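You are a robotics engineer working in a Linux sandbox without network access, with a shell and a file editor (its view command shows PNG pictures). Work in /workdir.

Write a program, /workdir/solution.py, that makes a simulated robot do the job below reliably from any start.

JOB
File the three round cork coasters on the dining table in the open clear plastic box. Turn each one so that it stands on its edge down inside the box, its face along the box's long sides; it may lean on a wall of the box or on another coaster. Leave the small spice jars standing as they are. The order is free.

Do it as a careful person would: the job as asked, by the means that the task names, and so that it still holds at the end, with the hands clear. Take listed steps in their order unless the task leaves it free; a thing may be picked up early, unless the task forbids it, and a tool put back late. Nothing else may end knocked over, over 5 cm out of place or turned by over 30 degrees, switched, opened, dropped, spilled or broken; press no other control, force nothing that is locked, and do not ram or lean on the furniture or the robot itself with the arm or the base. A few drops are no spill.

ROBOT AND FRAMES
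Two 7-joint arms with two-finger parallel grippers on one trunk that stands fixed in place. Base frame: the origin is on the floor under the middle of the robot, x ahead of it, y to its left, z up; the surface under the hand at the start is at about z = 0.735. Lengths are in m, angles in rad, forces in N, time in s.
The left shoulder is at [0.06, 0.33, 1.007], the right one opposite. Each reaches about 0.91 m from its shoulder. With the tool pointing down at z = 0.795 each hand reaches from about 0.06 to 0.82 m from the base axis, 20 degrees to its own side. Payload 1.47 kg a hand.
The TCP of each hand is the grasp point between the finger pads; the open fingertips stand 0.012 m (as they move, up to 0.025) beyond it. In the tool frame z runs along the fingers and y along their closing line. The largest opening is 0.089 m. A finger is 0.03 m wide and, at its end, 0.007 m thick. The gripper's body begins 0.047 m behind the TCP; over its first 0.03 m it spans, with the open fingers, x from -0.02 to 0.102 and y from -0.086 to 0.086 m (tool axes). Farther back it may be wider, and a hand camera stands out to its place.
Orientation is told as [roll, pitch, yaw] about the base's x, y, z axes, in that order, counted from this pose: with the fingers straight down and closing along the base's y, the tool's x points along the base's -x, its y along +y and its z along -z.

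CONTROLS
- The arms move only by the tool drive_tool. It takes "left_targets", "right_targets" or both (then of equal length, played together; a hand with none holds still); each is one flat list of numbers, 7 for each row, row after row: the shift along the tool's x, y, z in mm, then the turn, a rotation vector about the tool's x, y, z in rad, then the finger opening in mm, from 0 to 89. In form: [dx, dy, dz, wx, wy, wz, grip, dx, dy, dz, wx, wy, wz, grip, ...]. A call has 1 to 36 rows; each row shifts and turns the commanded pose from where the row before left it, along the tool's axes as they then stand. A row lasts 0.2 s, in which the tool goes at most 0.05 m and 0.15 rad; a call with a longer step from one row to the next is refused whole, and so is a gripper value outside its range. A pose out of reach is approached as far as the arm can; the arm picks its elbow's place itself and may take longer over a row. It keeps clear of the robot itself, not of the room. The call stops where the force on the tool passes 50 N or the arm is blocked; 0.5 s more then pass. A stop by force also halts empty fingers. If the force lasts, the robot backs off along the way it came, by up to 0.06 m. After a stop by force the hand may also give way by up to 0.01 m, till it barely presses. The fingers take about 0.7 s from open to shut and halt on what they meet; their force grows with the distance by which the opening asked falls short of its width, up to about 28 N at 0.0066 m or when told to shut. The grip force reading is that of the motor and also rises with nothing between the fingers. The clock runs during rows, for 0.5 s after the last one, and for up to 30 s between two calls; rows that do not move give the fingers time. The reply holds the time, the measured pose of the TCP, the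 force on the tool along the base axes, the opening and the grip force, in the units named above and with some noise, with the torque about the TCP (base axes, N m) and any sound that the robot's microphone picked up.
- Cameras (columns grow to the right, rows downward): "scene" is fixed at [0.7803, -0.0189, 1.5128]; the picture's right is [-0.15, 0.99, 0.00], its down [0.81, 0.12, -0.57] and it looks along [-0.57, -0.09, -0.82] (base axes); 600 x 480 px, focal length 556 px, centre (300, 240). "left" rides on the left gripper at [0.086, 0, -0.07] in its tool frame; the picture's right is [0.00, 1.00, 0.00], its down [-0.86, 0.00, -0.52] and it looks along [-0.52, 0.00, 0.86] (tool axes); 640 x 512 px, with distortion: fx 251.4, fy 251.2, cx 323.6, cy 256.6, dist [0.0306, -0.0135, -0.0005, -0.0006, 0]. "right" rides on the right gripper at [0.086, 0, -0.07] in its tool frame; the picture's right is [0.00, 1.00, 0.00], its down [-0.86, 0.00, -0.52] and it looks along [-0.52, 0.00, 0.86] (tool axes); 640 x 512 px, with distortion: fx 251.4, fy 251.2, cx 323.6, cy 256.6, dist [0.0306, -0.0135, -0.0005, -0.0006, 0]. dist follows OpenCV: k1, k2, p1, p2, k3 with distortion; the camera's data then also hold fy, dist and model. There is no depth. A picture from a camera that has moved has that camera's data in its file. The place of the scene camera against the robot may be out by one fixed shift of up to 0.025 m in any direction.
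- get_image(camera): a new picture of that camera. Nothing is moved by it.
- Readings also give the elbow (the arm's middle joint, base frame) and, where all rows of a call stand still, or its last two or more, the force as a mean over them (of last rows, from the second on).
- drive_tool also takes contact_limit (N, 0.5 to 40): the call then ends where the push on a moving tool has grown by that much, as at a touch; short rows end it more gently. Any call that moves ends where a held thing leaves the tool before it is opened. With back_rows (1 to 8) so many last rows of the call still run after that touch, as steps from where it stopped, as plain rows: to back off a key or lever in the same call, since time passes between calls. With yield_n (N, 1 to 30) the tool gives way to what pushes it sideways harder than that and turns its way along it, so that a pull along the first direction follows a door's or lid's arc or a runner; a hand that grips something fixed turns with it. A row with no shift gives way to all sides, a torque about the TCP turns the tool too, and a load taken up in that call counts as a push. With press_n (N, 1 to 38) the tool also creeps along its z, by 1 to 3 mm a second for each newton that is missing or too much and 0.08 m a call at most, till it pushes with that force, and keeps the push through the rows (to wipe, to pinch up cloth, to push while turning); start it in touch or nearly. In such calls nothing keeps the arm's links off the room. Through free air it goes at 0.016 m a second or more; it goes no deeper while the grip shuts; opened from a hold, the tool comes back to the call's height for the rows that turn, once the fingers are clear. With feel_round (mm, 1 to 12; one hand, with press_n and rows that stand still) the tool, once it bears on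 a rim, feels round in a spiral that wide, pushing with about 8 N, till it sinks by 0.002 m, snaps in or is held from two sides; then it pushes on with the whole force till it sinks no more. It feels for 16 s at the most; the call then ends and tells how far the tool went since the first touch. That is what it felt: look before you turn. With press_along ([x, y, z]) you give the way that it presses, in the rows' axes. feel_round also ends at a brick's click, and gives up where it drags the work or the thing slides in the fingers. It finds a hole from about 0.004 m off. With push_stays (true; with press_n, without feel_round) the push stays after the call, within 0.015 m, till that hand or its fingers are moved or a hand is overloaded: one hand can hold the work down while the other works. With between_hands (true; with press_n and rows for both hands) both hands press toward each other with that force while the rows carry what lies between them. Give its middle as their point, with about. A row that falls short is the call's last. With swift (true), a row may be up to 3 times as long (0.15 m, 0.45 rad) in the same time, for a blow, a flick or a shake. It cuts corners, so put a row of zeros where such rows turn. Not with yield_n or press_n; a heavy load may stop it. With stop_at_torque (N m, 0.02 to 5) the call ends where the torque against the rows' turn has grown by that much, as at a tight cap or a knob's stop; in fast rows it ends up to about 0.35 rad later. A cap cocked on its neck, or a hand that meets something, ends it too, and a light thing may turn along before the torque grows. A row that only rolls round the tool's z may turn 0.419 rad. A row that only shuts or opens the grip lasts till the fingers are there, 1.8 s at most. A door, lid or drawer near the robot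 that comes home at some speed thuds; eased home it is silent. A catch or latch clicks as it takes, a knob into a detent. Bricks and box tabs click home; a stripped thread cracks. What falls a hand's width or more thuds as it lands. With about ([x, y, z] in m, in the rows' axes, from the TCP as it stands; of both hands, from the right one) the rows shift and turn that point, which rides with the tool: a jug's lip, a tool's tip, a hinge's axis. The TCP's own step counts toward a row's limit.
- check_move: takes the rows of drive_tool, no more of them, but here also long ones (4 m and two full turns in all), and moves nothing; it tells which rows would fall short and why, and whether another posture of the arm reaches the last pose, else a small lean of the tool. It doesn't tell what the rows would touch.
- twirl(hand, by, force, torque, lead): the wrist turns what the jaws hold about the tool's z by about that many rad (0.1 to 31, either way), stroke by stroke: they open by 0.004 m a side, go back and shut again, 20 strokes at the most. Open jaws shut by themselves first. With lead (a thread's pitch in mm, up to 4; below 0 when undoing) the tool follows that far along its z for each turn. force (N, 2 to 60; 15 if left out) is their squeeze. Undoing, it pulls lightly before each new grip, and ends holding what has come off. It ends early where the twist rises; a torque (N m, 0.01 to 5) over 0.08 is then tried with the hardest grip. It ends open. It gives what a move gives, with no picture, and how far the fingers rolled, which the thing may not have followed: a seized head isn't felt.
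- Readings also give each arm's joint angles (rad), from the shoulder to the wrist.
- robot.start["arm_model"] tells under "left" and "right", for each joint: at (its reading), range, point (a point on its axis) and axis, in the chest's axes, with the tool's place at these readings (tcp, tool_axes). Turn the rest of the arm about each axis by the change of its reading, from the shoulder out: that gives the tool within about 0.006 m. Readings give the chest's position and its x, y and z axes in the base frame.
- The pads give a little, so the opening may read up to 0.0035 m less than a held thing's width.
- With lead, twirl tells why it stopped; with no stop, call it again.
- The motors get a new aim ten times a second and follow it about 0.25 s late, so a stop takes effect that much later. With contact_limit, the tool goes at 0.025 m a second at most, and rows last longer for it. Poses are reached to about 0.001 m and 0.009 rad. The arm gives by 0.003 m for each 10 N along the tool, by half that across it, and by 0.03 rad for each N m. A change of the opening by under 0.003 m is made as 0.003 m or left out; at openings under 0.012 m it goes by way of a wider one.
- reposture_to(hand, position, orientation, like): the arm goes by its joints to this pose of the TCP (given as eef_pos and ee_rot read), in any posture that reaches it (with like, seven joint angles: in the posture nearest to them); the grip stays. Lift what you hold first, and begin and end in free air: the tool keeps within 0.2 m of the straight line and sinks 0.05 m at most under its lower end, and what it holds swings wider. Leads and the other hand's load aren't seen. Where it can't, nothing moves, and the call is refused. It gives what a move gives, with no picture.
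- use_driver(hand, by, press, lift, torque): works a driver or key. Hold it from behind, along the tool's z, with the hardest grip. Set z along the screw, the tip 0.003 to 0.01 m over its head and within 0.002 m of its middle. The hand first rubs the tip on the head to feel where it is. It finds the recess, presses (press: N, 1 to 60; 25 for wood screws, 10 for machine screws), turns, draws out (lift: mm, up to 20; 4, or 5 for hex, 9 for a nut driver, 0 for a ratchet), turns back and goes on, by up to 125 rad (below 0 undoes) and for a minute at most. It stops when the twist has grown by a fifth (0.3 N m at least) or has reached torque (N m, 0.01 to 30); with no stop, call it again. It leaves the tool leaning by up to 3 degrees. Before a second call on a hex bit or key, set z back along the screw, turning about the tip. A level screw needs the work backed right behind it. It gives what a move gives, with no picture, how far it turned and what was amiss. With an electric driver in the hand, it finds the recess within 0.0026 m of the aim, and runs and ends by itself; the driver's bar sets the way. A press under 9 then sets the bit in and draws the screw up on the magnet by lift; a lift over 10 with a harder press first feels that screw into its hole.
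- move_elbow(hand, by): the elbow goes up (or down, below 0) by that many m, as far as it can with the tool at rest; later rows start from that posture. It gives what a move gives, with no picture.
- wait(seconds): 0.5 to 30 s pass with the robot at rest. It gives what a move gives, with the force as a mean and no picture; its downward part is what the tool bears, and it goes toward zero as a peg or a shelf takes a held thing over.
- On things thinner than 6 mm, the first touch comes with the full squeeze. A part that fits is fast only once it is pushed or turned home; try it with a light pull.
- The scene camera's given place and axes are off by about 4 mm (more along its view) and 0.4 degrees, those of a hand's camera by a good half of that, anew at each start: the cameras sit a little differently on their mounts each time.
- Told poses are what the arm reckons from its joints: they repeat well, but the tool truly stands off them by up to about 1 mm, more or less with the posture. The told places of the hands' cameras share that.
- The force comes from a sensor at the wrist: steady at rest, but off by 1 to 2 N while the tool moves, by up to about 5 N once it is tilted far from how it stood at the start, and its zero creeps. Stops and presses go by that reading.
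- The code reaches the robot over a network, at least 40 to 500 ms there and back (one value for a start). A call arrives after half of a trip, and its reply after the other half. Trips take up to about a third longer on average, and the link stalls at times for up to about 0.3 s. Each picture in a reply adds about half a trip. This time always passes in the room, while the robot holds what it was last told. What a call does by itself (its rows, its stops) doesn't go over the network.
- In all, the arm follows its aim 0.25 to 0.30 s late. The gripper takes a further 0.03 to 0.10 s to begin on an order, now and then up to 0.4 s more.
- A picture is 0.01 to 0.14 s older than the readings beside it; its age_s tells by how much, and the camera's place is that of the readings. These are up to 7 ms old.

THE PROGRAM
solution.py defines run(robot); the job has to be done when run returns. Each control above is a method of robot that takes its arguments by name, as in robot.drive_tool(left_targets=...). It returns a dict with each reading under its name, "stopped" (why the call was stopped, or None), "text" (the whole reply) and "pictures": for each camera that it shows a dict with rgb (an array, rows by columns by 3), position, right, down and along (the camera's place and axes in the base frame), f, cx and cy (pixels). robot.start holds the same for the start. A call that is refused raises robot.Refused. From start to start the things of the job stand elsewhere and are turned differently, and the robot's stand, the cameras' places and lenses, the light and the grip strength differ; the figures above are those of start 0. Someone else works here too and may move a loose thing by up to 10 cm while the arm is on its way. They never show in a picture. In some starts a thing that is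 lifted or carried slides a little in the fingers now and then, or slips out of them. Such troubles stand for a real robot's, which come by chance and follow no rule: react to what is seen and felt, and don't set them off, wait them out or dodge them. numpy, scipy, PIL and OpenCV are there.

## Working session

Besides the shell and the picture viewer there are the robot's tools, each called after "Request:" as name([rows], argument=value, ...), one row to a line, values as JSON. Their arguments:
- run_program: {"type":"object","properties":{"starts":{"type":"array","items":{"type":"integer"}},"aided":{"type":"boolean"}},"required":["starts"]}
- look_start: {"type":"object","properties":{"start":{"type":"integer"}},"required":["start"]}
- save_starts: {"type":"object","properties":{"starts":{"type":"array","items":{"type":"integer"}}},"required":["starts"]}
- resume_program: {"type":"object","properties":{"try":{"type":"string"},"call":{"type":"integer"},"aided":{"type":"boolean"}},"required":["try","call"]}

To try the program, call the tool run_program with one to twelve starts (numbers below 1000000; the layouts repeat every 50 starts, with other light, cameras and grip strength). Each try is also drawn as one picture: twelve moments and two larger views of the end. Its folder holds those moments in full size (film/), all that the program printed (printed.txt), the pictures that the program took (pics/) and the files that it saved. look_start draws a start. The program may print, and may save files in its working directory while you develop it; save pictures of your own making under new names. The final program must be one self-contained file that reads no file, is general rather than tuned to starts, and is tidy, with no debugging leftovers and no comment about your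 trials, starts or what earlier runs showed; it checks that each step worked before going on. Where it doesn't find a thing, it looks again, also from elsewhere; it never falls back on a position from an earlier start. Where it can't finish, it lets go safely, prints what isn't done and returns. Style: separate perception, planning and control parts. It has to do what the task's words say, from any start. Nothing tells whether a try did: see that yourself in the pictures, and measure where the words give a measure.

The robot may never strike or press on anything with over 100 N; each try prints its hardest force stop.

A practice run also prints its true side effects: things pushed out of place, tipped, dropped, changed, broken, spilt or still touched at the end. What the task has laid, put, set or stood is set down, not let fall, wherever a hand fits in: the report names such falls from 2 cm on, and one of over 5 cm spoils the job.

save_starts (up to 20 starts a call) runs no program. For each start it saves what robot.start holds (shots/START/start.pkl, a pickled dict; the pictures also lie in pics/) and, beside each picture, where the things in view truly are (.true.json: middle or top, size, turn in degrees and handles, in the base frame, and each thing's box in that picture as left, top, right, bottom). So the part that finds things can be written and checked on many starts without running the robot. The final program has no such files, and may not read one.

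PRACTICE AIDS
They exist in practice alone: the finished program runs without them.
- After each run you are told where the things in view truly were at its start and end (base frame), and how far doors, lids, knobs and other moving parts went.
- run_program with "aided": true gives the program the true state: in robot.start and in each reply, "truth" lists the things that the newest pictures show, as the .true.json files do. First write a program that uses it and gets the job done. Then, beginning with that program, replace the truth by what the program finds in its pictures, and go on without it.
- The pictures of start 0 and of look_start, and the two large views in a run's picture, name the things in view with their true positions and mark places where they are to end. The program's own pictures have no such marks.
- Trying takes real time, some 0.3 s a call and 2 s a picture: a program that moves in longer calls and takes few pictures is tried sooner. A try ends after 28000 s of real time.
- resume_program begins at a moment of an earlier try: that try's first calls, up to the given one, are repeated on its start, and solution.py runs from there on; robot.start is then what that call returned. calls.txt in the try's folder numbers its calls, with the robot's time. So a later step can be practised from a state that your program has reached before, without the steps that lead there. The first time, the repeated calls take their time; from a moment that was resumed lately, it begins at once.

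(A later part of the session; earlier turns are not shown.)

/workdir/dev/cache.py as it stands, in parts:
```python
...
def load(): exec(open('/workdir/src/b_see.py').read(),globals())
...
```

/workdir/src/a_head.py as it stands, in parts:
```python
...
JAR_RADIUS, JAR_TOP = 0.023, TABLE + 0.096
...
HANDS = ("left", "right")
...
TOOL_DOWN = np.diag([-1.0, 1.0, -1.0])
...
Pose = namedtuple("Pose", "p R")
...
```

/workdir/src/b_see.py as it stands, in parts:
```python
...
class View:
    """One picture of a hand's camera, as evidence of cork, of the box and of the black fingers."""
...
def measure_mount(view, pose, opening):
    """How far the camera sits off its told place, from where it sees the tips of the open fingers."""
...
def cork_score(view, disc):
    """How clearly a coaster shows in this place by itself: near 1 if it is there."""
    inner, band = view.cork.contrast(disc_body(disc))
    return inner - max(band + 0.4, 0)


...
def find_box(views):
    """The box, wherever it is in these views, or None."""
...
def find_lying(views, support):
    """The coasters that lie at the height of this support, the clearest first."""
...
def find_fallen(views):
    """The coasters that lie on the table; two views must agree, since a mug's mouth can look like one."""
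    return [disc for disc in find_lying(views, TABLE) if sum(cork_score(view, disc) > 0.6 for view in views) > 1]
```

Request:
run_program(starts=[40,41,42,43,44,45,46,47,48,49])

```text
start 40: the program ran to its end; ended at 155 s after 69 calls; force stops 0; side effects: none; picture: runs/041_start40/film.png
truly, at the start (base frame, m): cork coaster middle [0.37, 0.05, 0.834], turned 90.0 degrees; food box top [0.553, 0.12, 0.739], turned 3.0 degrees; cork coaster middle [0.45, 0.23, 0.834], turned 90.0 degrees; cork coaster middle [0.45, -0.15, 0.834], turned 90.0 degrees; spice jar middle [0.45, -0.15, 0.781], turned 90.0 degrees; spice jar middle [0.45, 0.23, 0.781], turned 90.0 degrees; spice jar middle [0.37, 0.05, 0.781], turned 90.0 degrees; food box middle [0.553, 0.12, 0.765], turned 3.0 degrees; round trivet middle [0.772, -0.089, 0.739], turned 90.0 degrees; autumn mug middle [0.588, -0.439, 0.788], turned -130.0 degrees
truly, at the end (base frame, m): cork coaster middle [0.575, 0.097, 0.785], turned -46.0 degrees; food box top [0.554, 0.121, 0.739], turned 3.0 degrees; cork coaster middle [0.563, 0.155, 0.786], turned 170.0 degrees; cork coaster middle [0.545, 0.088, 0.785], turned 19.0 degrees; lid middle [0.45, 0.23, 0.823], turned 90.0 degrees; autumn mug middle [0.588, -0.439, 0.788], turned -130.0 degrees; spice jar middle [0.45, 0.23, 0.781], turned 90.0 degrees; lid middle [0.45, -0.15, 0.823], turned 90.0 degrees; spice jar middle [0.45, -0.15, 0.781], turned 90.0 degrees; oilcloth clip middle [0.232, -0.53, 0.723], turned 90.0 degrees; lid middle [0.37, 0.05, 0.823], turned 90.0 degrees; copper roasting pan middle [0.71, -0.675, 0.859], turned 130.0 degrees; food box middle [0.554, 0.121, 0.765], turned 3.0 degrees
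All coasters stand in the box.

start 41: the program ran to its end; ended at 323 s after 133 calls; force stops 0; side effects: none; picture: runs/041_start41/film.png
truly, at the start (base frame, m): cork coaster middle [0.37, 0.0, 0.834], turned 90.0 degrees; food box top [0.625, 0.235, 0.739], turned 142.0 degrees; cork coaster middle [0.45, 0.18, 0.834], turned 90.0 degrees; cork coaster middle [0.45, -0.2, 0.834], turned 90.0 degrees; spice jar middle [0.45, -0.2, 0.781], turned 90.0 degrees; spice jar middle [0.45, 0.18, 0.781], turned 90.0 degrees; spice jar middle [0.37, 0.0, 0.781], turned 90.0 degrees; round trivet middle [0.772, -0.139, 0.739], turned 90.0 degrees; food box middle [0.625, 0.235, 0.765], turned 142.0 degrees; autumn mug middle [0.588, -0.489, 0.788], turned -130.0 degrees; paper towel stand middle [0.848, -0.415, 0.887], turned 130.0 degrees
truly, at the end (base frame, m): cork coaster middle [0.597, 0.215, 0.785], turned -176.0 degrees; food box top [0.625, 0.235, 0.739], turned 142.0 degrees; cork coaster middle [0.654, 0.255, 0.785], turned -24.0 degrees; cork coaster middle [0.45, -0.2, 0.834], turned 90.0 degrees; autumn mug middle [0.588, -0.489, 0.788], turned -130.0 degrees; lid middle [0.45, 0.18, 0.823], turned 90.0 degrees; spice jar middle [0.45, -0.2, 0.781], turned 90.0 degrees; spice jar middle [0.45, 0.18, 0.781], turned 90.0 degrees; food box middle [0.625, 0.235, 0.765], turned 142.0 degrees
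Setback: no hand can bring a coaster to the box.
Setback: no hand can bring a coaster to the box.
Setback: no hand can bring a coaster to the box.
Setback: no hand can bring a coaster to the box.
Setback: no hand can bring a coaster to the box.
Setback: no hand can bring a coaster to the box.
Setback: no hand can bring a coaster to the box.
Setback: no hand can bring a coaster to the box.
Not done: only 1 of 3 coasters are seen to stand upright in the box.

start 42: the program ran to its end; ended at 155 s after 69 calls; force stops 0; side effects: none; picture: runs/041_start42/film.png
truly, at the start (base frame, m): cork coaster middle [0.37, 0.05, 0.834], turned 90.0 degrees; food box top [0.529, 0.083, 0.739], turned -179.0 degrees; cork coaster middle [0.45, 0.23, 0.834], turned 90.0 degrees; cork coaster middle [0.45, -0.15, 0.834], turned 90.0 degrees; spice jar middle [0.45, -0.15, 0.781], turned 90.0 degrees; spice jar middle [0.45, 0.23, 0.781], turned 90.0 degrees; spice jar middle [0.37, 0.05, 0.781], turned 90.0 degrees; food box middle [0.529, 0.083, 0.765], turned -179.0 degrees
truly, at the end (base frame, m): cork coaster middle [0.549, 0.06, 0.785], turned 51.0 degrees; food box top [0.53, 0.084, 0.739], turned -178.0 degrees; cork coaster middle [0.54, 0.118, 0.786], turned 169.0 degrees; cork coaster middle [0.519, 0.051, 0.785], turned 17.0 degrees; lid middle [0.45, 0.23, 0.823], turned 90.0 degrees; autumn mug middle [0.588, -0.439, 0.788], turned -130.0 degrees; spice jar middle [0.45, 0.23, 0.781], turned 90.0 degrees; lid middle [0.45, -0.15, 0.823], turned 90.0 degrees; spice jar middle [0.45, -0.15, 0.781], turned 90.0 degrees; oilcloth clip middle [0.232, -0.53, 0.723], turned 90.0 degrees; steel roasting pan middle [0.71, -0.675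, 0.937], turned 130.0 degrees; lid middle [0.37, 0.05, 0.823], turned 90.0 degrees; copper roasting pan middle [0.71, -0.675, 0.859], turned 130.0 degrees
All coasters stand in the box.

start 43: the program ran to its end; ended at 163 s after 69 calls; force stops 0; side effects: none; picture: runs/041_start43/film.png
truly, at the start (base frame, m): cork coaster middle [0.37, 0.0, 0.834], turned 90.0 degrees; food box top [0.589, 0.15, 0.739], turned 177.0 degrees; cork coaster middle [0.45, 0.18, 0.834], turned 90.0 degrees; cork coaster middle [0.45, -0.2, 0.834], turned 90.0 degrees; spice jar middle [0.45, -0.2, 0.781], turned 90.0 degrees; spice jar middle [0.45, 0.18, 0.781], turned 90.0 degrees; round trivet middle [0.772, -0.139, 0.739], turned 90.0 degrees; autumn mug middle [0.588, -0.489, 0.788], turned -130.0 degrees; food box middle [0.589, 0.15, 0.765], turned 177.0 degrees; spice jar middle [0.37, 0.0, 0.781], turned 90.0 degrees; paper towel stand middle [0.848, -0.415, 0.887], turned 130.0 degrees
truly, at the end (base frame, m): cork coaster middle [0.6, 0.124, 0.785], turned -143.0 degrees; food box top [0.589, 0.15, 0.739], turned 177.0 degrees; cork coaster middle [0.599, 0.183, 0.785], turned 161.0 degrees; cork coaster middle [0.576, 0.118, 0.785], turned 10.0 degrees; lid middle [0.45, -0.2, 0.823], turned 90.0 degrees; autumn mug middle [0.588, -0.489, 0.788], turned -130.0 degrees; lid middle [0.45, 0.18, 0.823], turned 90.0 degrees; spice jar middle [0.45, -0.2, 0.781], turned 90.0 degrees; spice jar middle [0.45, 0.18, 0.781], turned 90.0 degrees; plastic tub middle [0.445, -0.71, 0.805], turned 90.0 degrees; oilcloth clip middle [0.232, -0.58, 0.723], turned 90.0 degrees; food box middle [0.589, 0.15, 0.765], turned 177.0 degrees
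All coasters stand in the box.

start 44: the program ran to its end; ended at 185 s after 70 calls; force stops 0; side effects: none; picture: runs/041_start44/film.png
truly, at the start (base frame, m): cork coaster middle [0.37, 0.0, 0.834], turned 90.0 degrees; food box top [0.733, 0.067, 0.739], turned -162.0 degrees; cork coaster middle [0.45, 0.18, 0.834], turned 90.0 degrees; cork coaster middle [0.45, -0.2, 0.834], turned 90.0 degrees; spice jar middle [0.45, -0.2, 0.781], turned 90.0 degrees; spice jar middle [0.45, 0.18, 0.781], turned 90.0 degrees; spice jar middle [0.37, 0.0, 0.781], turned 90.0 degrees; autumn mug middle [0.588, -0.489, 0.788], turned -130.0 degrees; round trivet middle [0.772, -0.139, 0.739], turned 90.0 degrees; food box middle [0.733, 0.067, 0.765], turned -162.0 degrees
truly, at the end (base frame, m): cork coaster middle [0.727, 0.099, 0.785], turned 9.0 degrees; food box top [0.733, 0.066, 0.739], turned -162.0 degrees; cork coaster middle [0.71, 0.087, 0.786], turned -175.0 degrees; cork coaster middle [0.737, 0.031, 0.785], turned 25.0 degrees; lid middle [0.45, -0.2, 0.823], turned 90.0 degrees; lid middle [0.45, 0.18, 0.823], turned 90.0 degrees; autumn mug middle [0.588, -0.489, 0.788], turned -130.0 degrees; spice jar middle [0.45, -0.2, 0.781], turned 90.0 degrees; spice jar middle [0.45, 0.18, 0.781], turned 90.0 degrees; plastic tub middle [0.445, -0.71, 0.805], turned 90.0 degrees; oilcloth clip middle [0.232, -0.58, 0.723], turned 90.0 degrees
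All coasters stand in the box.

start 45: the program ran to its end; ended at 167 s after 67 calls; force stops 0; side effects: none; picture: runs/041_start45/film.png
truly, at the start (base frame, m): cork coaster middle [0.37, 0.0, 0.834], turned 90.0 degrees; food box top [0.614, 0.2, 0.739], turned 67.0 degrees; cork coaster middle [0.45, 0.18, 0.834], turned 90.0 degrees; cork coaster middle [0.45, -0.2, 0.834], turned 90.0 degrees; spice jar middle [0.45, 0.18, 0.781], turned 90.0 degrees; spice jar middle [0.45, -0.2, 0.781], turned 90.0 degrees; spice jar middle [0.37, 0.0, 0.781], turned 90.0 degrees; food box middle [0.614, 0.2, 0.765], turned 67.0 degrees
truly, at the end (base frame, m): cork coaster middle [0.583, 0.194, 0.785], turned -158.0 degrees; food box top [0.614, 0.199, 0.739], turned 68.0 degrees; cork coaster middle [0.585, 0.219, 0.785], turned -125.0 degrees; cork coaster middle [0.643, 0.181, 0.785], turned -158.0 degrees; lid middle [0.45, -0.2, 0.823], turned 90.0 degrees; autumn mug middle [0.588, -0.489, 0.788], turned -130.0 degrees; lid middle [0.45, 0.18, 0.823], turned 90.0 degrees; spice jar middle [0.45, -0.2, 0.781], turned 90.0 degrees; spice jar middle [0.45, 0.18, 0.781], turned 90.0 degrees; food box middle [0.614, 0.199, 0.765], turned 68.0 degrees
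All coasters stand in the box.

start 46: the program ran to its end; ended at 158 s after 67 calls; force stops 0; side effects: none; picture: runs/041_start46/film.png
truly, at the start (base frame, m): cork coaster middle [0.37, 0.0, 0.834], turned 90.0 degrees; food box top [0.636, 0.068, 0.739], turned 141.0 degrees; cork coaster middle [0.45, 0.18, 0.834], turned 90.0 degrees; cork coaster middle [0.45, -0.2, 0.834], turned 90.0 degrees; spice jar middle [0.45, 0.18, 0.781], turned 90.0 degrees; spice jar middle [0.45, -0.2, 0.781], turned 90.0 degrees; food box middle [0.636, 0.068, 0.765], turned 141.0 degrees; spice jar middle [0.37, 0.0, 0.781], turned 90.0 degrees
truly, at the end (base frame, m): cork coaster middle [0.639, 0.1, 0.785], turned 101.0 degrees; food box top [0.635, 0.068, 0.739], turned 141.0 degrees; cork coaster middle [0.663, 0.089, 0.786], turned -16.0 degrees; cork coaster middle [0.606, 0.048, 0.785], turned -25.0 degrees; plastic box lid middle [0.625, -0.625, 0.988], turned 130.0 degrees; lid middle [0.45, -0.2, 0.823], turned 90.0 degrees; lid middle [0.45, 0.18, 0.823], turned 90.0 degrees; autumn mug middle [0.588, -0.489, 0.788], turned -130.0 degrees; spice jar middle [0.45, -0.2, 0.781], turned 90.0 degrees; spice jar middle [0.45, 0.18, 0.781], turned 90.0 degrees; plastic tub middle [0.445, -0.71, 0.805], turned 90.0 degrees; oilcloth clip middle [0.232, -0.58, 0.723], turned 90.0 degrees; steel roasting pan middle [0.71, -0.725, 0.937], turned 130.0 degrees
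All coasters stand in the box.

start 47: the program ran to its end; ended at 174 s after 70 calls; force stops 0; side effects: none; picture: runs/041_start47/film.png
truly, at the start (base frame, m): cork coaster middle [0.37, 0.0, 0.834], turned 90.0 degrees; food box top [0.69, 0.095, 0.739], turned 159.0 degrees; cork coaster middle [0.45, 0.18, 0.834], turned 90.0 degrees; cork coaster middle [0.45, -0.2, 0.834], turned 90.0 degrees; spice jar middle [0.45, -0.2, 0.781], turned 90.0 degrees; spice jar middle [0.45, 0.18, 0.781], turned 90.0 degrees; autumn mug middle [0.588, -0.489, 0.788], turned -130.0 degrees; round trivet middle [0.772, -0.139, 0.739], turned 90.0 degrees; spice jar middle [0.37, 0.0, 0.781], turned 90.0 degrees; paper towel stand middle [0.848, -0.415, 0.887], turned 130.0 degrees; food box middle [0.69, 0.095, 0.765], turned 159.0 degrees
truly, at the end (base frame, m): cork coaster middle [0.709, 0.125, 0.785], turned -35.0 degrees; food box top [0.689, 0.096, 0.739], turned 160.0 degrees; cork coaster middle [0.683, 0.127, 0.786], turned 152.0 degrees; cork coaster middle [0.669, 0.068, 0.786], turned -11.0 degrees; lid middle [0.45, -0.2, 0.823], turned 90.0 degrees; autumn mug middle [0.588, -0.489, 0.788], turned -130.0 degrees; lid middle [0.45, 0.18, 0.823], turned 90.0 degrees; spice jar middle [0.45, -0.2, 0.781], turned 90.0 degrees; spice jar middle [0.45, 0.18, 0.781], turned 90.0 degrees; oilcloth clip middle [0.232, -0.58, 0.723], turned 90.0 degrees
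All coasters stand in the box.

start 48: the program ran to its end; ended at 160 s after 68 calls; force stops 0; side effects: none; picture: runs/041_start48/film.png
truly, at the start (base frame, m): cork coaster middle [0.37, 0.0, 0.834], turned 90.0 degrees; food box top [0.702, 0.103, 0.739], turned -81.0 degrees; cork coaster middle [0.45, 0.18, 0.834], turned 90.0 degrees; cork coaster middle [0.45, -0.2, 0.834], turned 90.0 degrees; spice jar middle [0.45, 0.18, 0.781], turned 90.0 degrees; spice jar middle [0.45, -0.2, 0.781], turned 90.0 degrees; spice jar middle [0.37, 0.0, 0.781], turned 90.0 degrees; food box middle [0.702, 0.103, 0.765], turned -81.0 degrees; autumn mug middle [0.588, -0.489, 0.788], turned -130.0 degrees; round trivet middle [0.772, -0.139, 0.739], turned 90.0 degrees
truly, at the end (base frame, m): cork coaster middle [0.667, 0.109, 0.785], turned -123.0 degrees; food box top [0.702, 0.104, 0.739], turned -80.0 degrees; cork coaster middle [0.736, 0.103, 0.785], turned -47.0 degrees; cork coaster middle [0.682, 0.077, 0.785], turned 94.0 degrees; lid middle [0.45, -0.2, 0.823], turned 90.0 degrees; lid middle [0.45, 0.18, 0.823], turned 90.0 degrees; autumn mug middle [0.588, -0.489, 0.788], turned -130.0 degrees; spice jar middle [0.45, -0.2, 0.781], turned 90.0 degrees; spice jar middle [0.45, 0.18, 0.781], turned 90.0 degrees
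All coasters stand in the box.

start 49: the program ran to its end; ended at 157 s after 66 calls; force stops 0; side effects: none; picture: runs/041_start49/film.png
truly, at the start (base frame, m): cork coaster middle [0.37, 0.05, 0.834], turned 90.0 degrees; food box top [0.552, 0.002, 0.739], turned 124.0 degrees; cork coaster middle [0.45, 0.23, 0.834], turned 90.0 degrees; cork coaster middle [0.45, -0.15, 0.834], turned 90.0 degrees; spice jar middle [0.45, -0.15, 0.781], turned 90.0 degrees; round trivet middle [0.772, -0.089, 0.739], turned 90.0 degrees; food box middle [0.552, 0.002, 0.765], turned 124.0 degrees; spice jar middle [0.45, 0.23, 0.781], turned 90.0 degrees; autumn mug middle [0.588, -0.439, 0.788], turned -130.0 degrees; spice jar middle [0.37, 0.05, 0.781], turned 90.0 degrees; paper towel stand middle [0.848, -0.365, 0.887], turned 130.0 degrees
truly, at the end (base frame, m): cork coaster middle [0.566, 0.035, 0.786], turned 59.0 degrees; food box top [0.554, 0.005, 0.739], turned 123.0 degrees; cork coaster middle [0.587, 0.016, 0.786], turned -41.0 degrees; cork coaster middle [0.522, -0.008, 0.785], turned -17.0 degrees; lid middle [0.45, 0.23, 0.823], turned 90.0 degrees; autumn mug middle [0.588, -0.439, 0.788], turned -130.0 degrees; spice jar middle [0.45, 0.23, 0.781], turned 90.0 degrees; plastic tub middle [0.445, -0.66, 0.805], turned 90.0 degrees; lid middle [0.45, -0.15, 0.823], turned 90.0 degrees; spice jar middle [0.45, -0.15, 0.781], turned 90.0 degrees; oilcloth clip middle [0.232, -0.53, 0.723], turned 90.0 degrees; steel roasting pan middle [0.71, -0.675, 0.937], turned 130.0 degrees; lid middle [0.37, 0.05, 0.823], turned 90.0 degrees; copper roasting pan middle [0.71, -0.675, 0.859], turned 130.0 degrees
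All coasters stand in the box.
```

View /workdir/runs/041_start41/film.png

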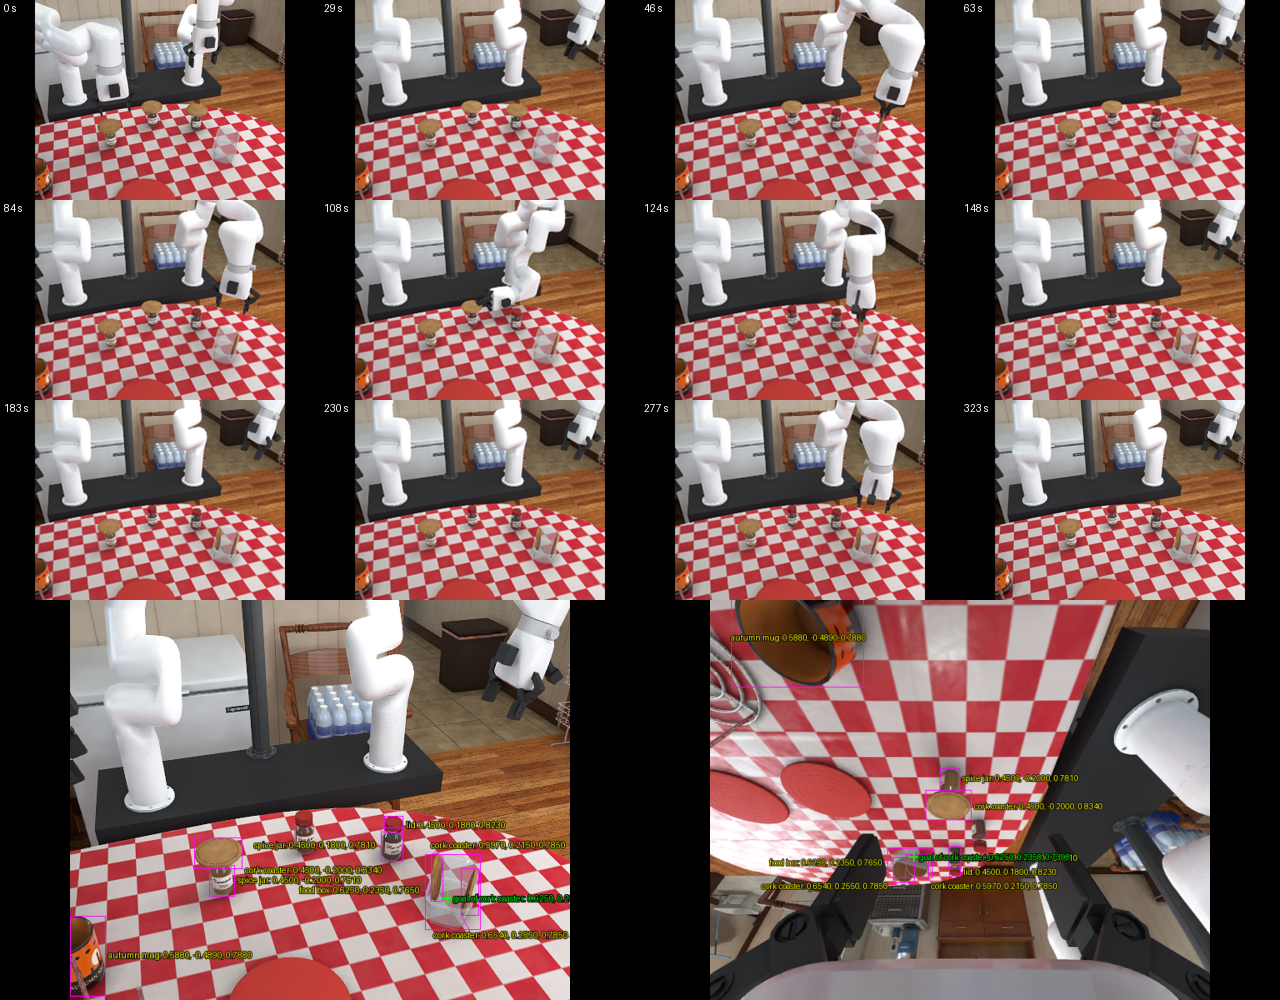

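```bash
cd /workdir && cp solution.py dev/final_v1.py && ls dev && cat dev/data.py && ls shots | wc -l && ls runs/041_start41/pics | grep png | tr '\n' ' '; nproc
```

```text
aided_job.py
b_see_v1.py
base.py
build.sh
c_plan_v1.py
cache.py
cam.py
data.py
e.py
end.py
exp1.py
exp2.py
exp_place.py
feat.py
final_v1.py
hist.py
inj_drop.py
inj_exp.py
inj_move.py
inj_res.py
inj_s26.py
kin.py
lm.py
logger.py
mont.py
ov0.png
ov1.png
ov2.py
overview.py
p1.txt
p2.txt
plan.txt
plan_test.py
sets.py
src_v2
stress.py
t1.py
t10.py
t11.py
t12.py
t13.py
t14.py
t15.py
t16.py
t17.py
t18.py
t19.py
t2.py
t20.py
t21.py
t22.py
t23.py
t24.py
t25.py
t26.py
t3.py
t4.py
t5.py
t6.py
t7.py
t8.py
t9.py
v.png
wrap.py
import pickle,glob,os,json
exec(open('/workdir/src/a_head.py').read())
np.set_printoptions(precision=3,suppress=True,linewidth=200)
def records(run):
    """Every logged picture with the latest readings and the truth."""
    log=pickle.load(open(run+'/log.pkl','rb')); reading=None; box=None; out=[]
    for i,(n,k,r,tag) in enumerate(log):
        if 'clock' in r and 'left_eef_pos' in r: reading=r
        T=r.get('truth') or []
        b=[t for t in T if t['name']=='food box' and 'centre' in t]
        if b: box=Box(*b[0]['centre'][:2],np.radians(b[0]['yaw']))
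        for cam,p in r['pictures'].items():
            pic=dict(p); pic['rgb']=cv2.imdecode(p['rgb'],1)[...,::-1].copy()
            d=dict(run=run,i=i,cam=cam,pic=pic,box=box,truth=T,tag=tag,coasters=[t for t in T if t['name']=='cork coaster'],kind='scene' if cam=='scene' else 'start' if i==0 else '')
            if cam!='scene':
                P=Pose(np.array(reading[cam+'_eef_pos']),Rotation.from_euler('xyz',reading[cam+'_ee_rot']).as_matrix()@TOOL_DOWN); w=reading[cam+'_width']; d['pose']=P; d['width']=w
                if i:
                    down=-P.R[2,2]>.6; held=w<.01
                    d['kind']=('park' if abs(P.p[2]-1.06)<.005 and abs(abs(P.p[1])-.42)<.01 else 'survey' if abs(P.p[2]-1.04)<.005 and abs(abs(P.p[1])-.22)<.01 else
                      ('overbox' if P.p[2]>.935 else 'mouth' if P.p[2]>.875 else 'low') if down and held else 'after' if down else 'lifted' if held else 'over' if P.p[2]>.9 else 'beside')
            out.append(d)
    return out
def runs(pat='*'): return sorted(os.path.dirname(p) for p in glob.glob(f'/workdir/runs/{pat}/log.pkl'))
def project(pic,X):
    R=np.array([pic['right'],pic['down'],pic['along']]); x=(np.asarray(X,float)-pic['position'])@R.T
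    u=x[...,0]/x[...,2]; v=x[...,1]/x[...,2]
    if 'dist' in pic:
        k1,k2,p1,p2,k3=pic['dist']; r=u*u+v*v; g=1+k1*r+k2*r*r
        u,v=u*g+2*p1*u*v+p2*(r+2*u*u),v*g+p1*(r+2*v*v)+2*p2*u*v
    return np.stack([pic['cx']+pic['f']*u,pic['cy']+pic.get('fy',pic['f'])*v],-1)
def sheet(ims,cols,scale=1,path='/workdir/dev/v.png'):
    h=max(i.shape[0] for i in ims); w=max(i.shape[1] for i in ims); out=[]
    for im in ims:
        if im.ndim==2: im=np.dstack([im]*3)
        c=np.zeros((h,w,3),np.uint8); c[:im.shape[0],:im.shape[1]]=np.clip(im,0,255); out.append(c)
    while len(out)%cols: out.append(np.zeros_like(out[0]))
    g=np.vstack([np.hstack(out[i:i+cols]) for i in range(0,len(out),cols)])
    cv2.imwrite(path,cv2.resize(g,None,fx=scale,fy=scale,interpolation=cv2.INTER_AREA if scale<1 else cv2.INTER_CUBIC)[...,::-1])
40
000_left.png 000_right.png 000_scene.png 003_left.png 007_right.png 013_left.png 015_left.png 022_left.png 024_left.png 033_left.png 040_left.png 044_right.png 049_left.png 055_left.png 057_left.png 065_left.png 068_left.png 076_left.png 082_left.png 086_right.png 091_left.png 097_left.png 100_right.png 105_left.png 111_left.png 114_right.png 119_left.png 125_left.png 128_right.png 133_left.png 139_left.png 142_right.png 147_left.png 153_left.png 156_right.png 161_left.png 2
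```

Request:
save_starts(starts=[40,41,42,43,44,45,46,47,48,49])

```text
shots/40: start.pkl, pics/000_scene.true.json, pics/000_right.true.json, pics/000_left.true.json
shots/41: start.pkl, pics/000_scene.true.json, pics/000_right.true.json, pics/000_left.true.json
shots/42: start.pkl, pics/000_scene.true.json, pics/000_right.true.json, pics/000_left.true.json
shots/43: start.pkl, pics/000_scene.true.json, pics/000_right.true.json, pics/000_left.true.json
shots/44: start.pkl, pics/000_scene.true.json, pics/000_right.true.json, pics/000_left.true.json
shots/45: start.pkl, pics/000_scene.true.json, pics/000_right.true.json, pics/000_left.true.json
shots/46: start.pkl, pics/000_scene.true.json, pics/000_right.true.json, pics/000_left.true.json
shots/47: start.pkl, pics/000_scene.true.json, pics/000_right.true.json, pics/000_left.true.json
shots/48: start.pkl, pics/000_scene.true.json, pics/000_right.true.json, pics/000_left.true.json
shots/49: start.pkl, pics/000_scene.true.json, pics/000_right.true.json, pics/000_left.true.json
```

```bash
cd /workdir && cat dev/plan_test.py; cat dev/stress.py; cat dev/base.py; python - <<'E'
import cv2,numpy as np
ims=[cv2.imread(f'/workdir/runs/041_start41/pics/{n}_left.png') for n in ('033','049','076','161')]
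cv2.imwrite('/workdir/dev/v.png',np.vstack([np.hstack(ims[:2]),np.hstack(ims[2:])]))
E
```

```text
import sys,json,pickle,time
for f in ('a_head','c_plan'): exec(open(f'src/{f}.py').read())
np.set_printoptions(precision=2,suppress=True,linewidth=200)
for s in map(int,sys.argv[1:]):
    st=pickle.load(open(f'shots/{s}/start.pkl','rb')); T=json.load(open(f'shots/{s}/pics/000_scene.true.json'))['things']
    ALL={t['name']+str(t.get('centre')):t for c in ('scene','left','right') for t in json.load(open(f'shots/{s}/pics/000_{c}.true.json'))['things']}
    clutter=[Cylinder(np.array(t['centre']),UP,max(t['size'][:2])/2,t['size'][2]/2) for t in ALL.values() if 'centre' in t and 'size' in t and not any(k in t['name'] for k in('coaster','jar','food box','table','cloth')) and t['centre'][2]>.74 and max(t['size'])<.5]
    arms={h:Arm(st,h) for h in HANDS}; pose={h:station(h,*PARKING) for h in HANDS}; q={h:easy_posture(arms[h],pose[h]) for h in HANDS}
    if s==0:
        for L in LOOKOUTS: print(L,[arms[h].strain(easy_posture(arms[h],station(h,*L))[None]) for h in HANDS])
    todo=[Disc(np.array(t['centre']),UP) for t in T if t['name']=='cork coaster']; jars=[d.centre for d in todo]
    b=[t for t in T if t['name']=='food box' and 'centre' in t][0]; box=Box(*b['centre'][:2],np.radians(b['yaw'])); filed=[]
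    def room(h):
        o='left' if h=='right' else 'right'; c,r=arms[o].balls(q[o][None],OPEN_FINGER_BALLS)
        return Room([coaster_solid(d) for d in todo]+[column(j,JAR_RADIUS,JAR_TOP) for j in jars]+[column([-.03,0],.04,1.6),column(arms[o].shoulder,.08,1.08)],box,filed,(c[0],r))
    def here(h): return Way(0,0,q[h],pose[h],[],{})
    out=f'{s} {np.array(box)}'; gap=1
    while todo:
        t0=time.time(); w=plan_next(arms,{h:here(h) for h in HANDS},{h:room(h) for h in HANDS},todo)
        if not w: out+=f' FAILED'; break
        h,d,G,R,sl=(w.details[k] for k in ('hand','disc','grip','pinch','slot'))
        qq,P=q[h],pose[h]
        for leg in w.legs:
            path=glide(P,leg.end,24,leg.long_way); Q=arms[h].follow(qq[None],Pose(path.p[None],path.R[None]))[0][0]; qq,P=Q[-1],leg.end
            c,r=arms[h].balls(Q,leg.load)
            for k in clutter: gap=min(gap,(solid_distance(np.stack([flat_distance(c,k.centre)-k.radius,abs(c[...,2]-k.centre[2])-k.half_height],-1))-r).min())
        out+='|%s %.1f s%.0f l%.0f f%.0f %.0fs'%(h[0],w.cost,np.degrees(sl.slant),np.degrees(sl.lean),1000*release_height(slot_poses(box,sl,G)[-1],sl.behind),time.time()-t0)
        todo=[x for x in todo if x is not d]
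        filed.append(Stand(sl.wall,.14,sl.along,sl.lane+.008,0))
    print(out,G[0],'%.2f'%gap,flush=True)
exec(open('/workdir/dev/cache.py').read())
from multiprocessing import Pool
import sys,collections
KINDS={'plain':(1,[1,1,1],0,0),'dark':(.65,[1,1,1],0,3),'bright':(1.3,[1,1,1],0,0),'warm':(1,[1.08,1,.9],0,0),'cold':(1,[.92,1,1.1],0,0),'green':(1,[.95,1.05,.95],0,0),'blur':(1,[1,1,1],.9,4)}
def degrade(pic,kind,rng):
    g,c,b,n=KINDS[kind]; rgb=pic['rgb'].astype(float)*g*np.array(c)
    if b: rgb=cv2.GaussianBlur(rgb,(0,0),b)
    return {**pic,'rgb':np.clip(rgb+rng.normal(0,n,rgb.shape),0,255).astype(np.uint8)}
def inbox(d,t):
    o=d['box'].to_own(t['centre']); return abs(o[0])<.07 and abs(o[1])<.045 and o[2]<.81
def one(a):
    r,kind=a; rng=np.random.default_rng(0); D=[d for d in records(r) if d['cam']!='scene' and d['i']<72]; bad=[]; name=os.path.basename(r)
    M={d['cam']:measure_mount(View(degrade(d['pic'],kind,rng),np.zeros(3)),d['pose'],d['width']) for d in D if d['i']==0}
    Vw=lambda d: View(degrade(d['pic'],kind,rng),M[d['cam']])
    for d in D:
        if d['i']==0 and np.linalg.norm(M[d['cam']]-mount(d))>.0015: bad.append(('mount',name,d['cam'],(M[d['cam']]-mount(d))*1000))
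    S=[d for d in D if 'survey' in d['tag']][:2]; sv=[Vw(d) for d in S]; t0=[d['box'] for d in D if d['box']][0]
    C=np.array([t['centre'] for t in S[0]['coasters']+S[1]['coasters']]); L=find_lying(sv,JAR_TOP); F=find_fallen(sv); box=find_box(sv)
    if len(L)!=3 or F or max(flat_distance(C,l.centre).min() for l in L)>.008: bad.append(('lying',name,len(L),len(F)))
    if box is None or (abs(berr(box,t0))>[8,6,5]).any(): bad.append(('find_box',name,box and berr(box,t0))); box=t0
    for d in D:
        tag=d['tag']
        if 'pinch_next' in tag:
            v=Vw(d); c=min((np.array(t['centre']) for t in d['coasters']),key=lambda c:np.linalg.norm(c-d['pose'].p-d['pose'].R[:,2]*.095)) if d['coasters'] else None
            if c is None: continue
            if d['pose'].p[2]>.9:
                e=fit_lying(v,c+[.002,.002,0])
                if cork_score(v,e)<.7 or np.linalg.norm(e.centre-c)>.007: bad.append(('over',name,d['i'],cork_score(v,e),(e.centre-c)*1000))
            elif v.cork.contrast(disc_body(Disc(c,UP)))[0]<.35: bad.append(('beside',name,d['i'],v.cork.contrast(disc_body(Disc(c,UP)))[0]))
        elif 'look_past_held' in tag or 'check_box' in tag:
            v=Vw(d); b=follow_box(v,box)
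            if b is None or (abs(berr(b,d['box']))>[7,3.5,3]).any(): bad.append(('follow',name,d['i'],b and berr(b,d['box'])))
            box=b or box
            if 'look_past_held' in tag:
                g=min(((np.array(t['centre'])-d['pose'].p)@d['pose'].R for t in d['coasters']),key=np.linalg.norm); e=fit_held(v,d['pose'],np.array([0,0,.046 if abs(g[0])>.02 else .05]))
                if e is None or (abs(e-g)>[.005,1,.006]).any(): bad.append(('held',name,d['i'],g*1000,e is not None and e*1000))
            else:
                T=sorted((d['box'].to_own(t['centre'])[1]*1000,d['box'].to_own(t['centre'])[0]*1000,abs(90-t['tilt'])) for t in d['coasters'] if inbox(d,t))
                s=1 if np.cos(box.yaw-d['box'].yaw)>0 else -1
                exp=[Stand(int(s*np.sign(y)),WALL_LEAN,s*np.sign(a)*.012,.035 if abs(y)>29 else .028,0) for y,a,l in T]
                st=find_standing(v,box,exp,[Disc(np.array(t['centre']),UP) for t in d['coasters'] if not inbox(d,t)])
                res=sorted((d['box'].to_own(x.disc(box).centre)[1]*1000,x.along*1000,np.degrees(x.lean)) for x in st)
                if len(res)!=len(T) or any(abs(p[0]-q[0])>5 or abs(p[2]-q[2])>6 for p,q in zip(res,T)): bad.append(('stand',name,d['i'],np.round(T).tolist(),np.round(res).tolist()))
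    return kind,bad
kinds=sys.argv[2:] or list(KINDS)
with Pool(4) as p: R=p.map(one,[(r,k) for k in kinds for r in runs(sys.argv[1])],1)
for k in kinds:
    B=sum((b for kk,b in R if kk==k),[]); print(k,dict(collections.Counter(b[0] for b in B)))
    for b in B[:5]: print('   ',*b)
import time, pickle
import numpy as np, cv2
from scipy.spatial.transform import Rotation as Rot
R0=np.diag([-1.,1,-1])
def rpy2R(r): return Rot.from_euler('xyz',r).as_matrix()@R0
def R2rpy(R): return Rot.from_matrix(R@R0).as_euler('xyz')
def unit(v): v=np.asarray(v,float); return v/np.linalg.norm(v)
def frame(z,y):
    z=unit(z); y=np.asarray(y,float); y=unit(y-z*(y@z)); return np.column_stack([np.cross(y,z),y,z])
CAM_P=np.array([.086,0,-.07]); CAM_R=np.column_stack([[0,1,0],[-.857,0,-.515],[-.515,0,.857]])
def look_pose(eye,target,right):
    a=unit(np.array(target)-eye); r=np.asarray(right,float); r=unit(r-a*(r@a)); d=np.cross(a,r)
    R=np.column_stack([r,d,a])@CAM_R.T
    R=Rot.from_matrix(R).as_matrix()
    return np.array(eye)-R@CAM_P,R
class Bot:
    def __init__(s,robot):
        s.r=robot; s.last=robot.start; s.grip={'left':89,'right':89}; s.log=[]
    def pose(s,h): return np.array(s.last[h+'_eef_pos']),rpy2R(s.last[h+'_ee_rot'])
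    def rows(s,h,wps,step=.04,turn=.13,grip=None):
        p,R=s.pose(h); out=[]
        for p1,R1 in wps:
            w=Rot.from_matrix(R.T@R1).as_rotvec(); d=np.array(p1)-p
            n=max(1,int(np.ceil(max(np.linalg.norm(d)/step,np.linalg.norm(w)/turn))))
            for i in range(n):
                out.append([*(R.T@d/n*1000),*(w/n),s.grip[h]]); R=R@Rot.from_rotvec(w/n).as_matrix()
            p=np.array(p1)
        return out
    def send(s,h,rows,**k):
        for i in range(0,len(rows),36):
            t=time.time()
            s.last=s.r.drive_tool(**{h+'_targets':[float(x) for r in rows[i:i+36] for x in r]},**k)
            print('drive',h,len(rows),'stopped',s.last['stopped'],'clock',s.last['clock'],'pics',list(s.last.get('pictures',{})),'real %.1f'%(time.time()-t),s.last[h+'_eef_pos'],s.last[h+'_ee_rot'],s.last[h+'_joint angles'],s.last[h+'_contact_force'],s.last[h+'_width'])
            s.log.append(s.last)
            if s.last['stopped']: break
        return s.last
    def move(s,h,*wps,step=.04,turn=.13,**k): return s.send(h,s.rows(h,wps,step,turn),**k)
    def set_grip(s,h,g,n=2):
        s.grip[h]=g; return s.send(h,[[0,0,0,0,0,0,g]]*n)
    def pic(s,c):
        r=s.r.get_image(camera=c); s.log.append(r); return r
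    def dump(s): pickle.dump(s.log,open('log.pkl','wb'))
```

View /workdir/dev/v.png

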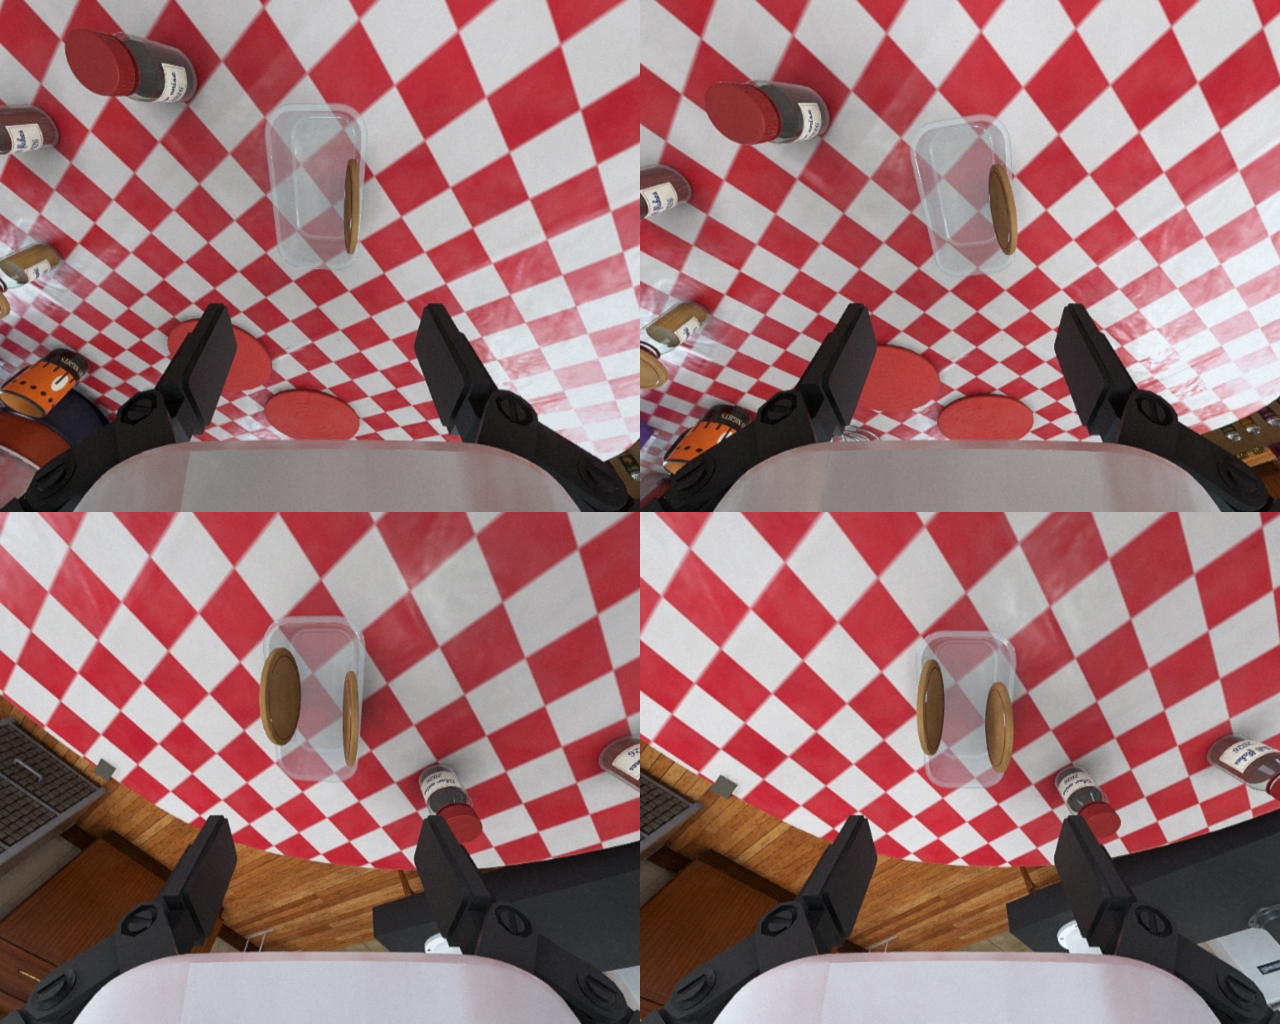

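```bash
cd /workdir && cat > dev/t27.py <<'E'
import json,pickle
for f in ('a_head','b_see'): exec(open(f'src/{f}.py').read())
np.set_printoptions(precision=3,suppress=True,linewidth=200)
D='runs/041_start41/pics/'
def pic(n):
    p=json.load(open(D+n+'.json')); p['rgb']=cv2.imread(D+n+'.png')[...,::-1].copy()
    for k in ('position','right','down','along'): p[k]=np.array(p[k])
    return p
st=pickle.load(open('shots/41/start.pkl','rb'))
def P(h): return Pose(np.array(st[h+'_eef_pos']),Rotation.from_euler('xyz',st[h+'_ee_rot']).as_matrix()@TOOL_DOWN)
M={h:measure_mount(View(st['pictures'][h],np.zeros(3)),P(h),st[h+'_width']) for h in HANDS}
for a,b in (('003','007'),('040','044'),('082','086'),('097','100'),('111','114'),('153','156')):
    V=[View(pic(a+'_left'),M['left']),View(pic(b+'_right'),M['right'])]
    L=find_lying(V,JAR_TOP)
    print(a,[(d.centre,np.round([cork_score(v,d) for v in V],2)) for d in L],'fallen',[d.centre for d in find_fallen(V)],find_box(V))
E
python dev/t27.py; python - <<'E'
import cv2,numpy as np
ims=[cv2.imread(f'/workdir/runs/041_start41/pics/{n}.png') for n in ('153_left','156_right')]
cv2.imwrite('/workdir/dev/v.png',np.hstack(ims))
E
python dev/plan_test.py 41 45
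```

```text
003 [(array([ 0.451, -0.2  ,  0.834]), array([0.9 , 0.98])), (array([0.371, 0.   , 0.834]), array([0.96, 0.94])), (array([0.45 , 0.18 , 0.834]), array([0.99, 0.89]))] fallen [] Box(x=np.float64(0.6253287387215293), y=np.float64(0.23419579906248403), yaw=np.float64(2.4956111632291162))
040 [(array([ 0.451, -0.199,  0.834]), array([0.89, 0.98])), (array([0.371, 0.001, 0.834]), array([0.95, 0.94]))] fallen [] Box(x=np.float64(0.6238881462764082), y=np.float64(0.23224149006294034), yaw=np.float64(2.3383211513965665))
082 [(array([ 0.451, -0.2  ,  0.834]), array([0.9 , 0.98])), (array([0.625, 0.188, 0.834]), array([-0.92,  0.8 ]))] fallen [] Box(x=np.float64(0.6245936905208422), y=np.float64(0.23488445034586244), yaw=np.float64(2.4163895852702018))
097 [(array([ 0.451, -0.2  ,  0.834]), array([0.9 , 0.98])), (array([0.624, 0.186, 0.834]), array([-0.92,  0.8 ]))] fallen [] Box(x=np.float64(0.6255187709750162), y=np.float64(0.23682578208562324), yaw=np.float64(2.3816780900718295))
111 [(array([ 0.451, -0.199,  0.834]), array([0.9 , 0.98])), (array([0.624, 0.188, 0.834]), array([-0.92,  0.8 ]))] fallen [] Box(x=np.float64(0.6253517207393235), y=np.float64(0.2355070791379563), yaw=np.float64(2.465243893899321))
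153 [(array([ 0.451, -0.199,  0.834]), array([0.9 , 0.98])), (array([0.624, 0.187, 0.834]), array([-0.92,  0.8 ]))] fallen [] Box(x=np.float64(0.6255416567885437), y=np.float64(0.2354155175031143), yaw=np.float64(2.4862835584352743))
41 [0.62 0.23 2.48]|l 1.4 s0 l7 f0 9s FAILED 0.0 0.56
45 [0.61 0.2  1.17]|r 2.0 s-24 l7 f0 7s|l 1.3 s0 l7 f0 4s|l 2.0 s12 l6 f2 2s -0.031 1.00
```

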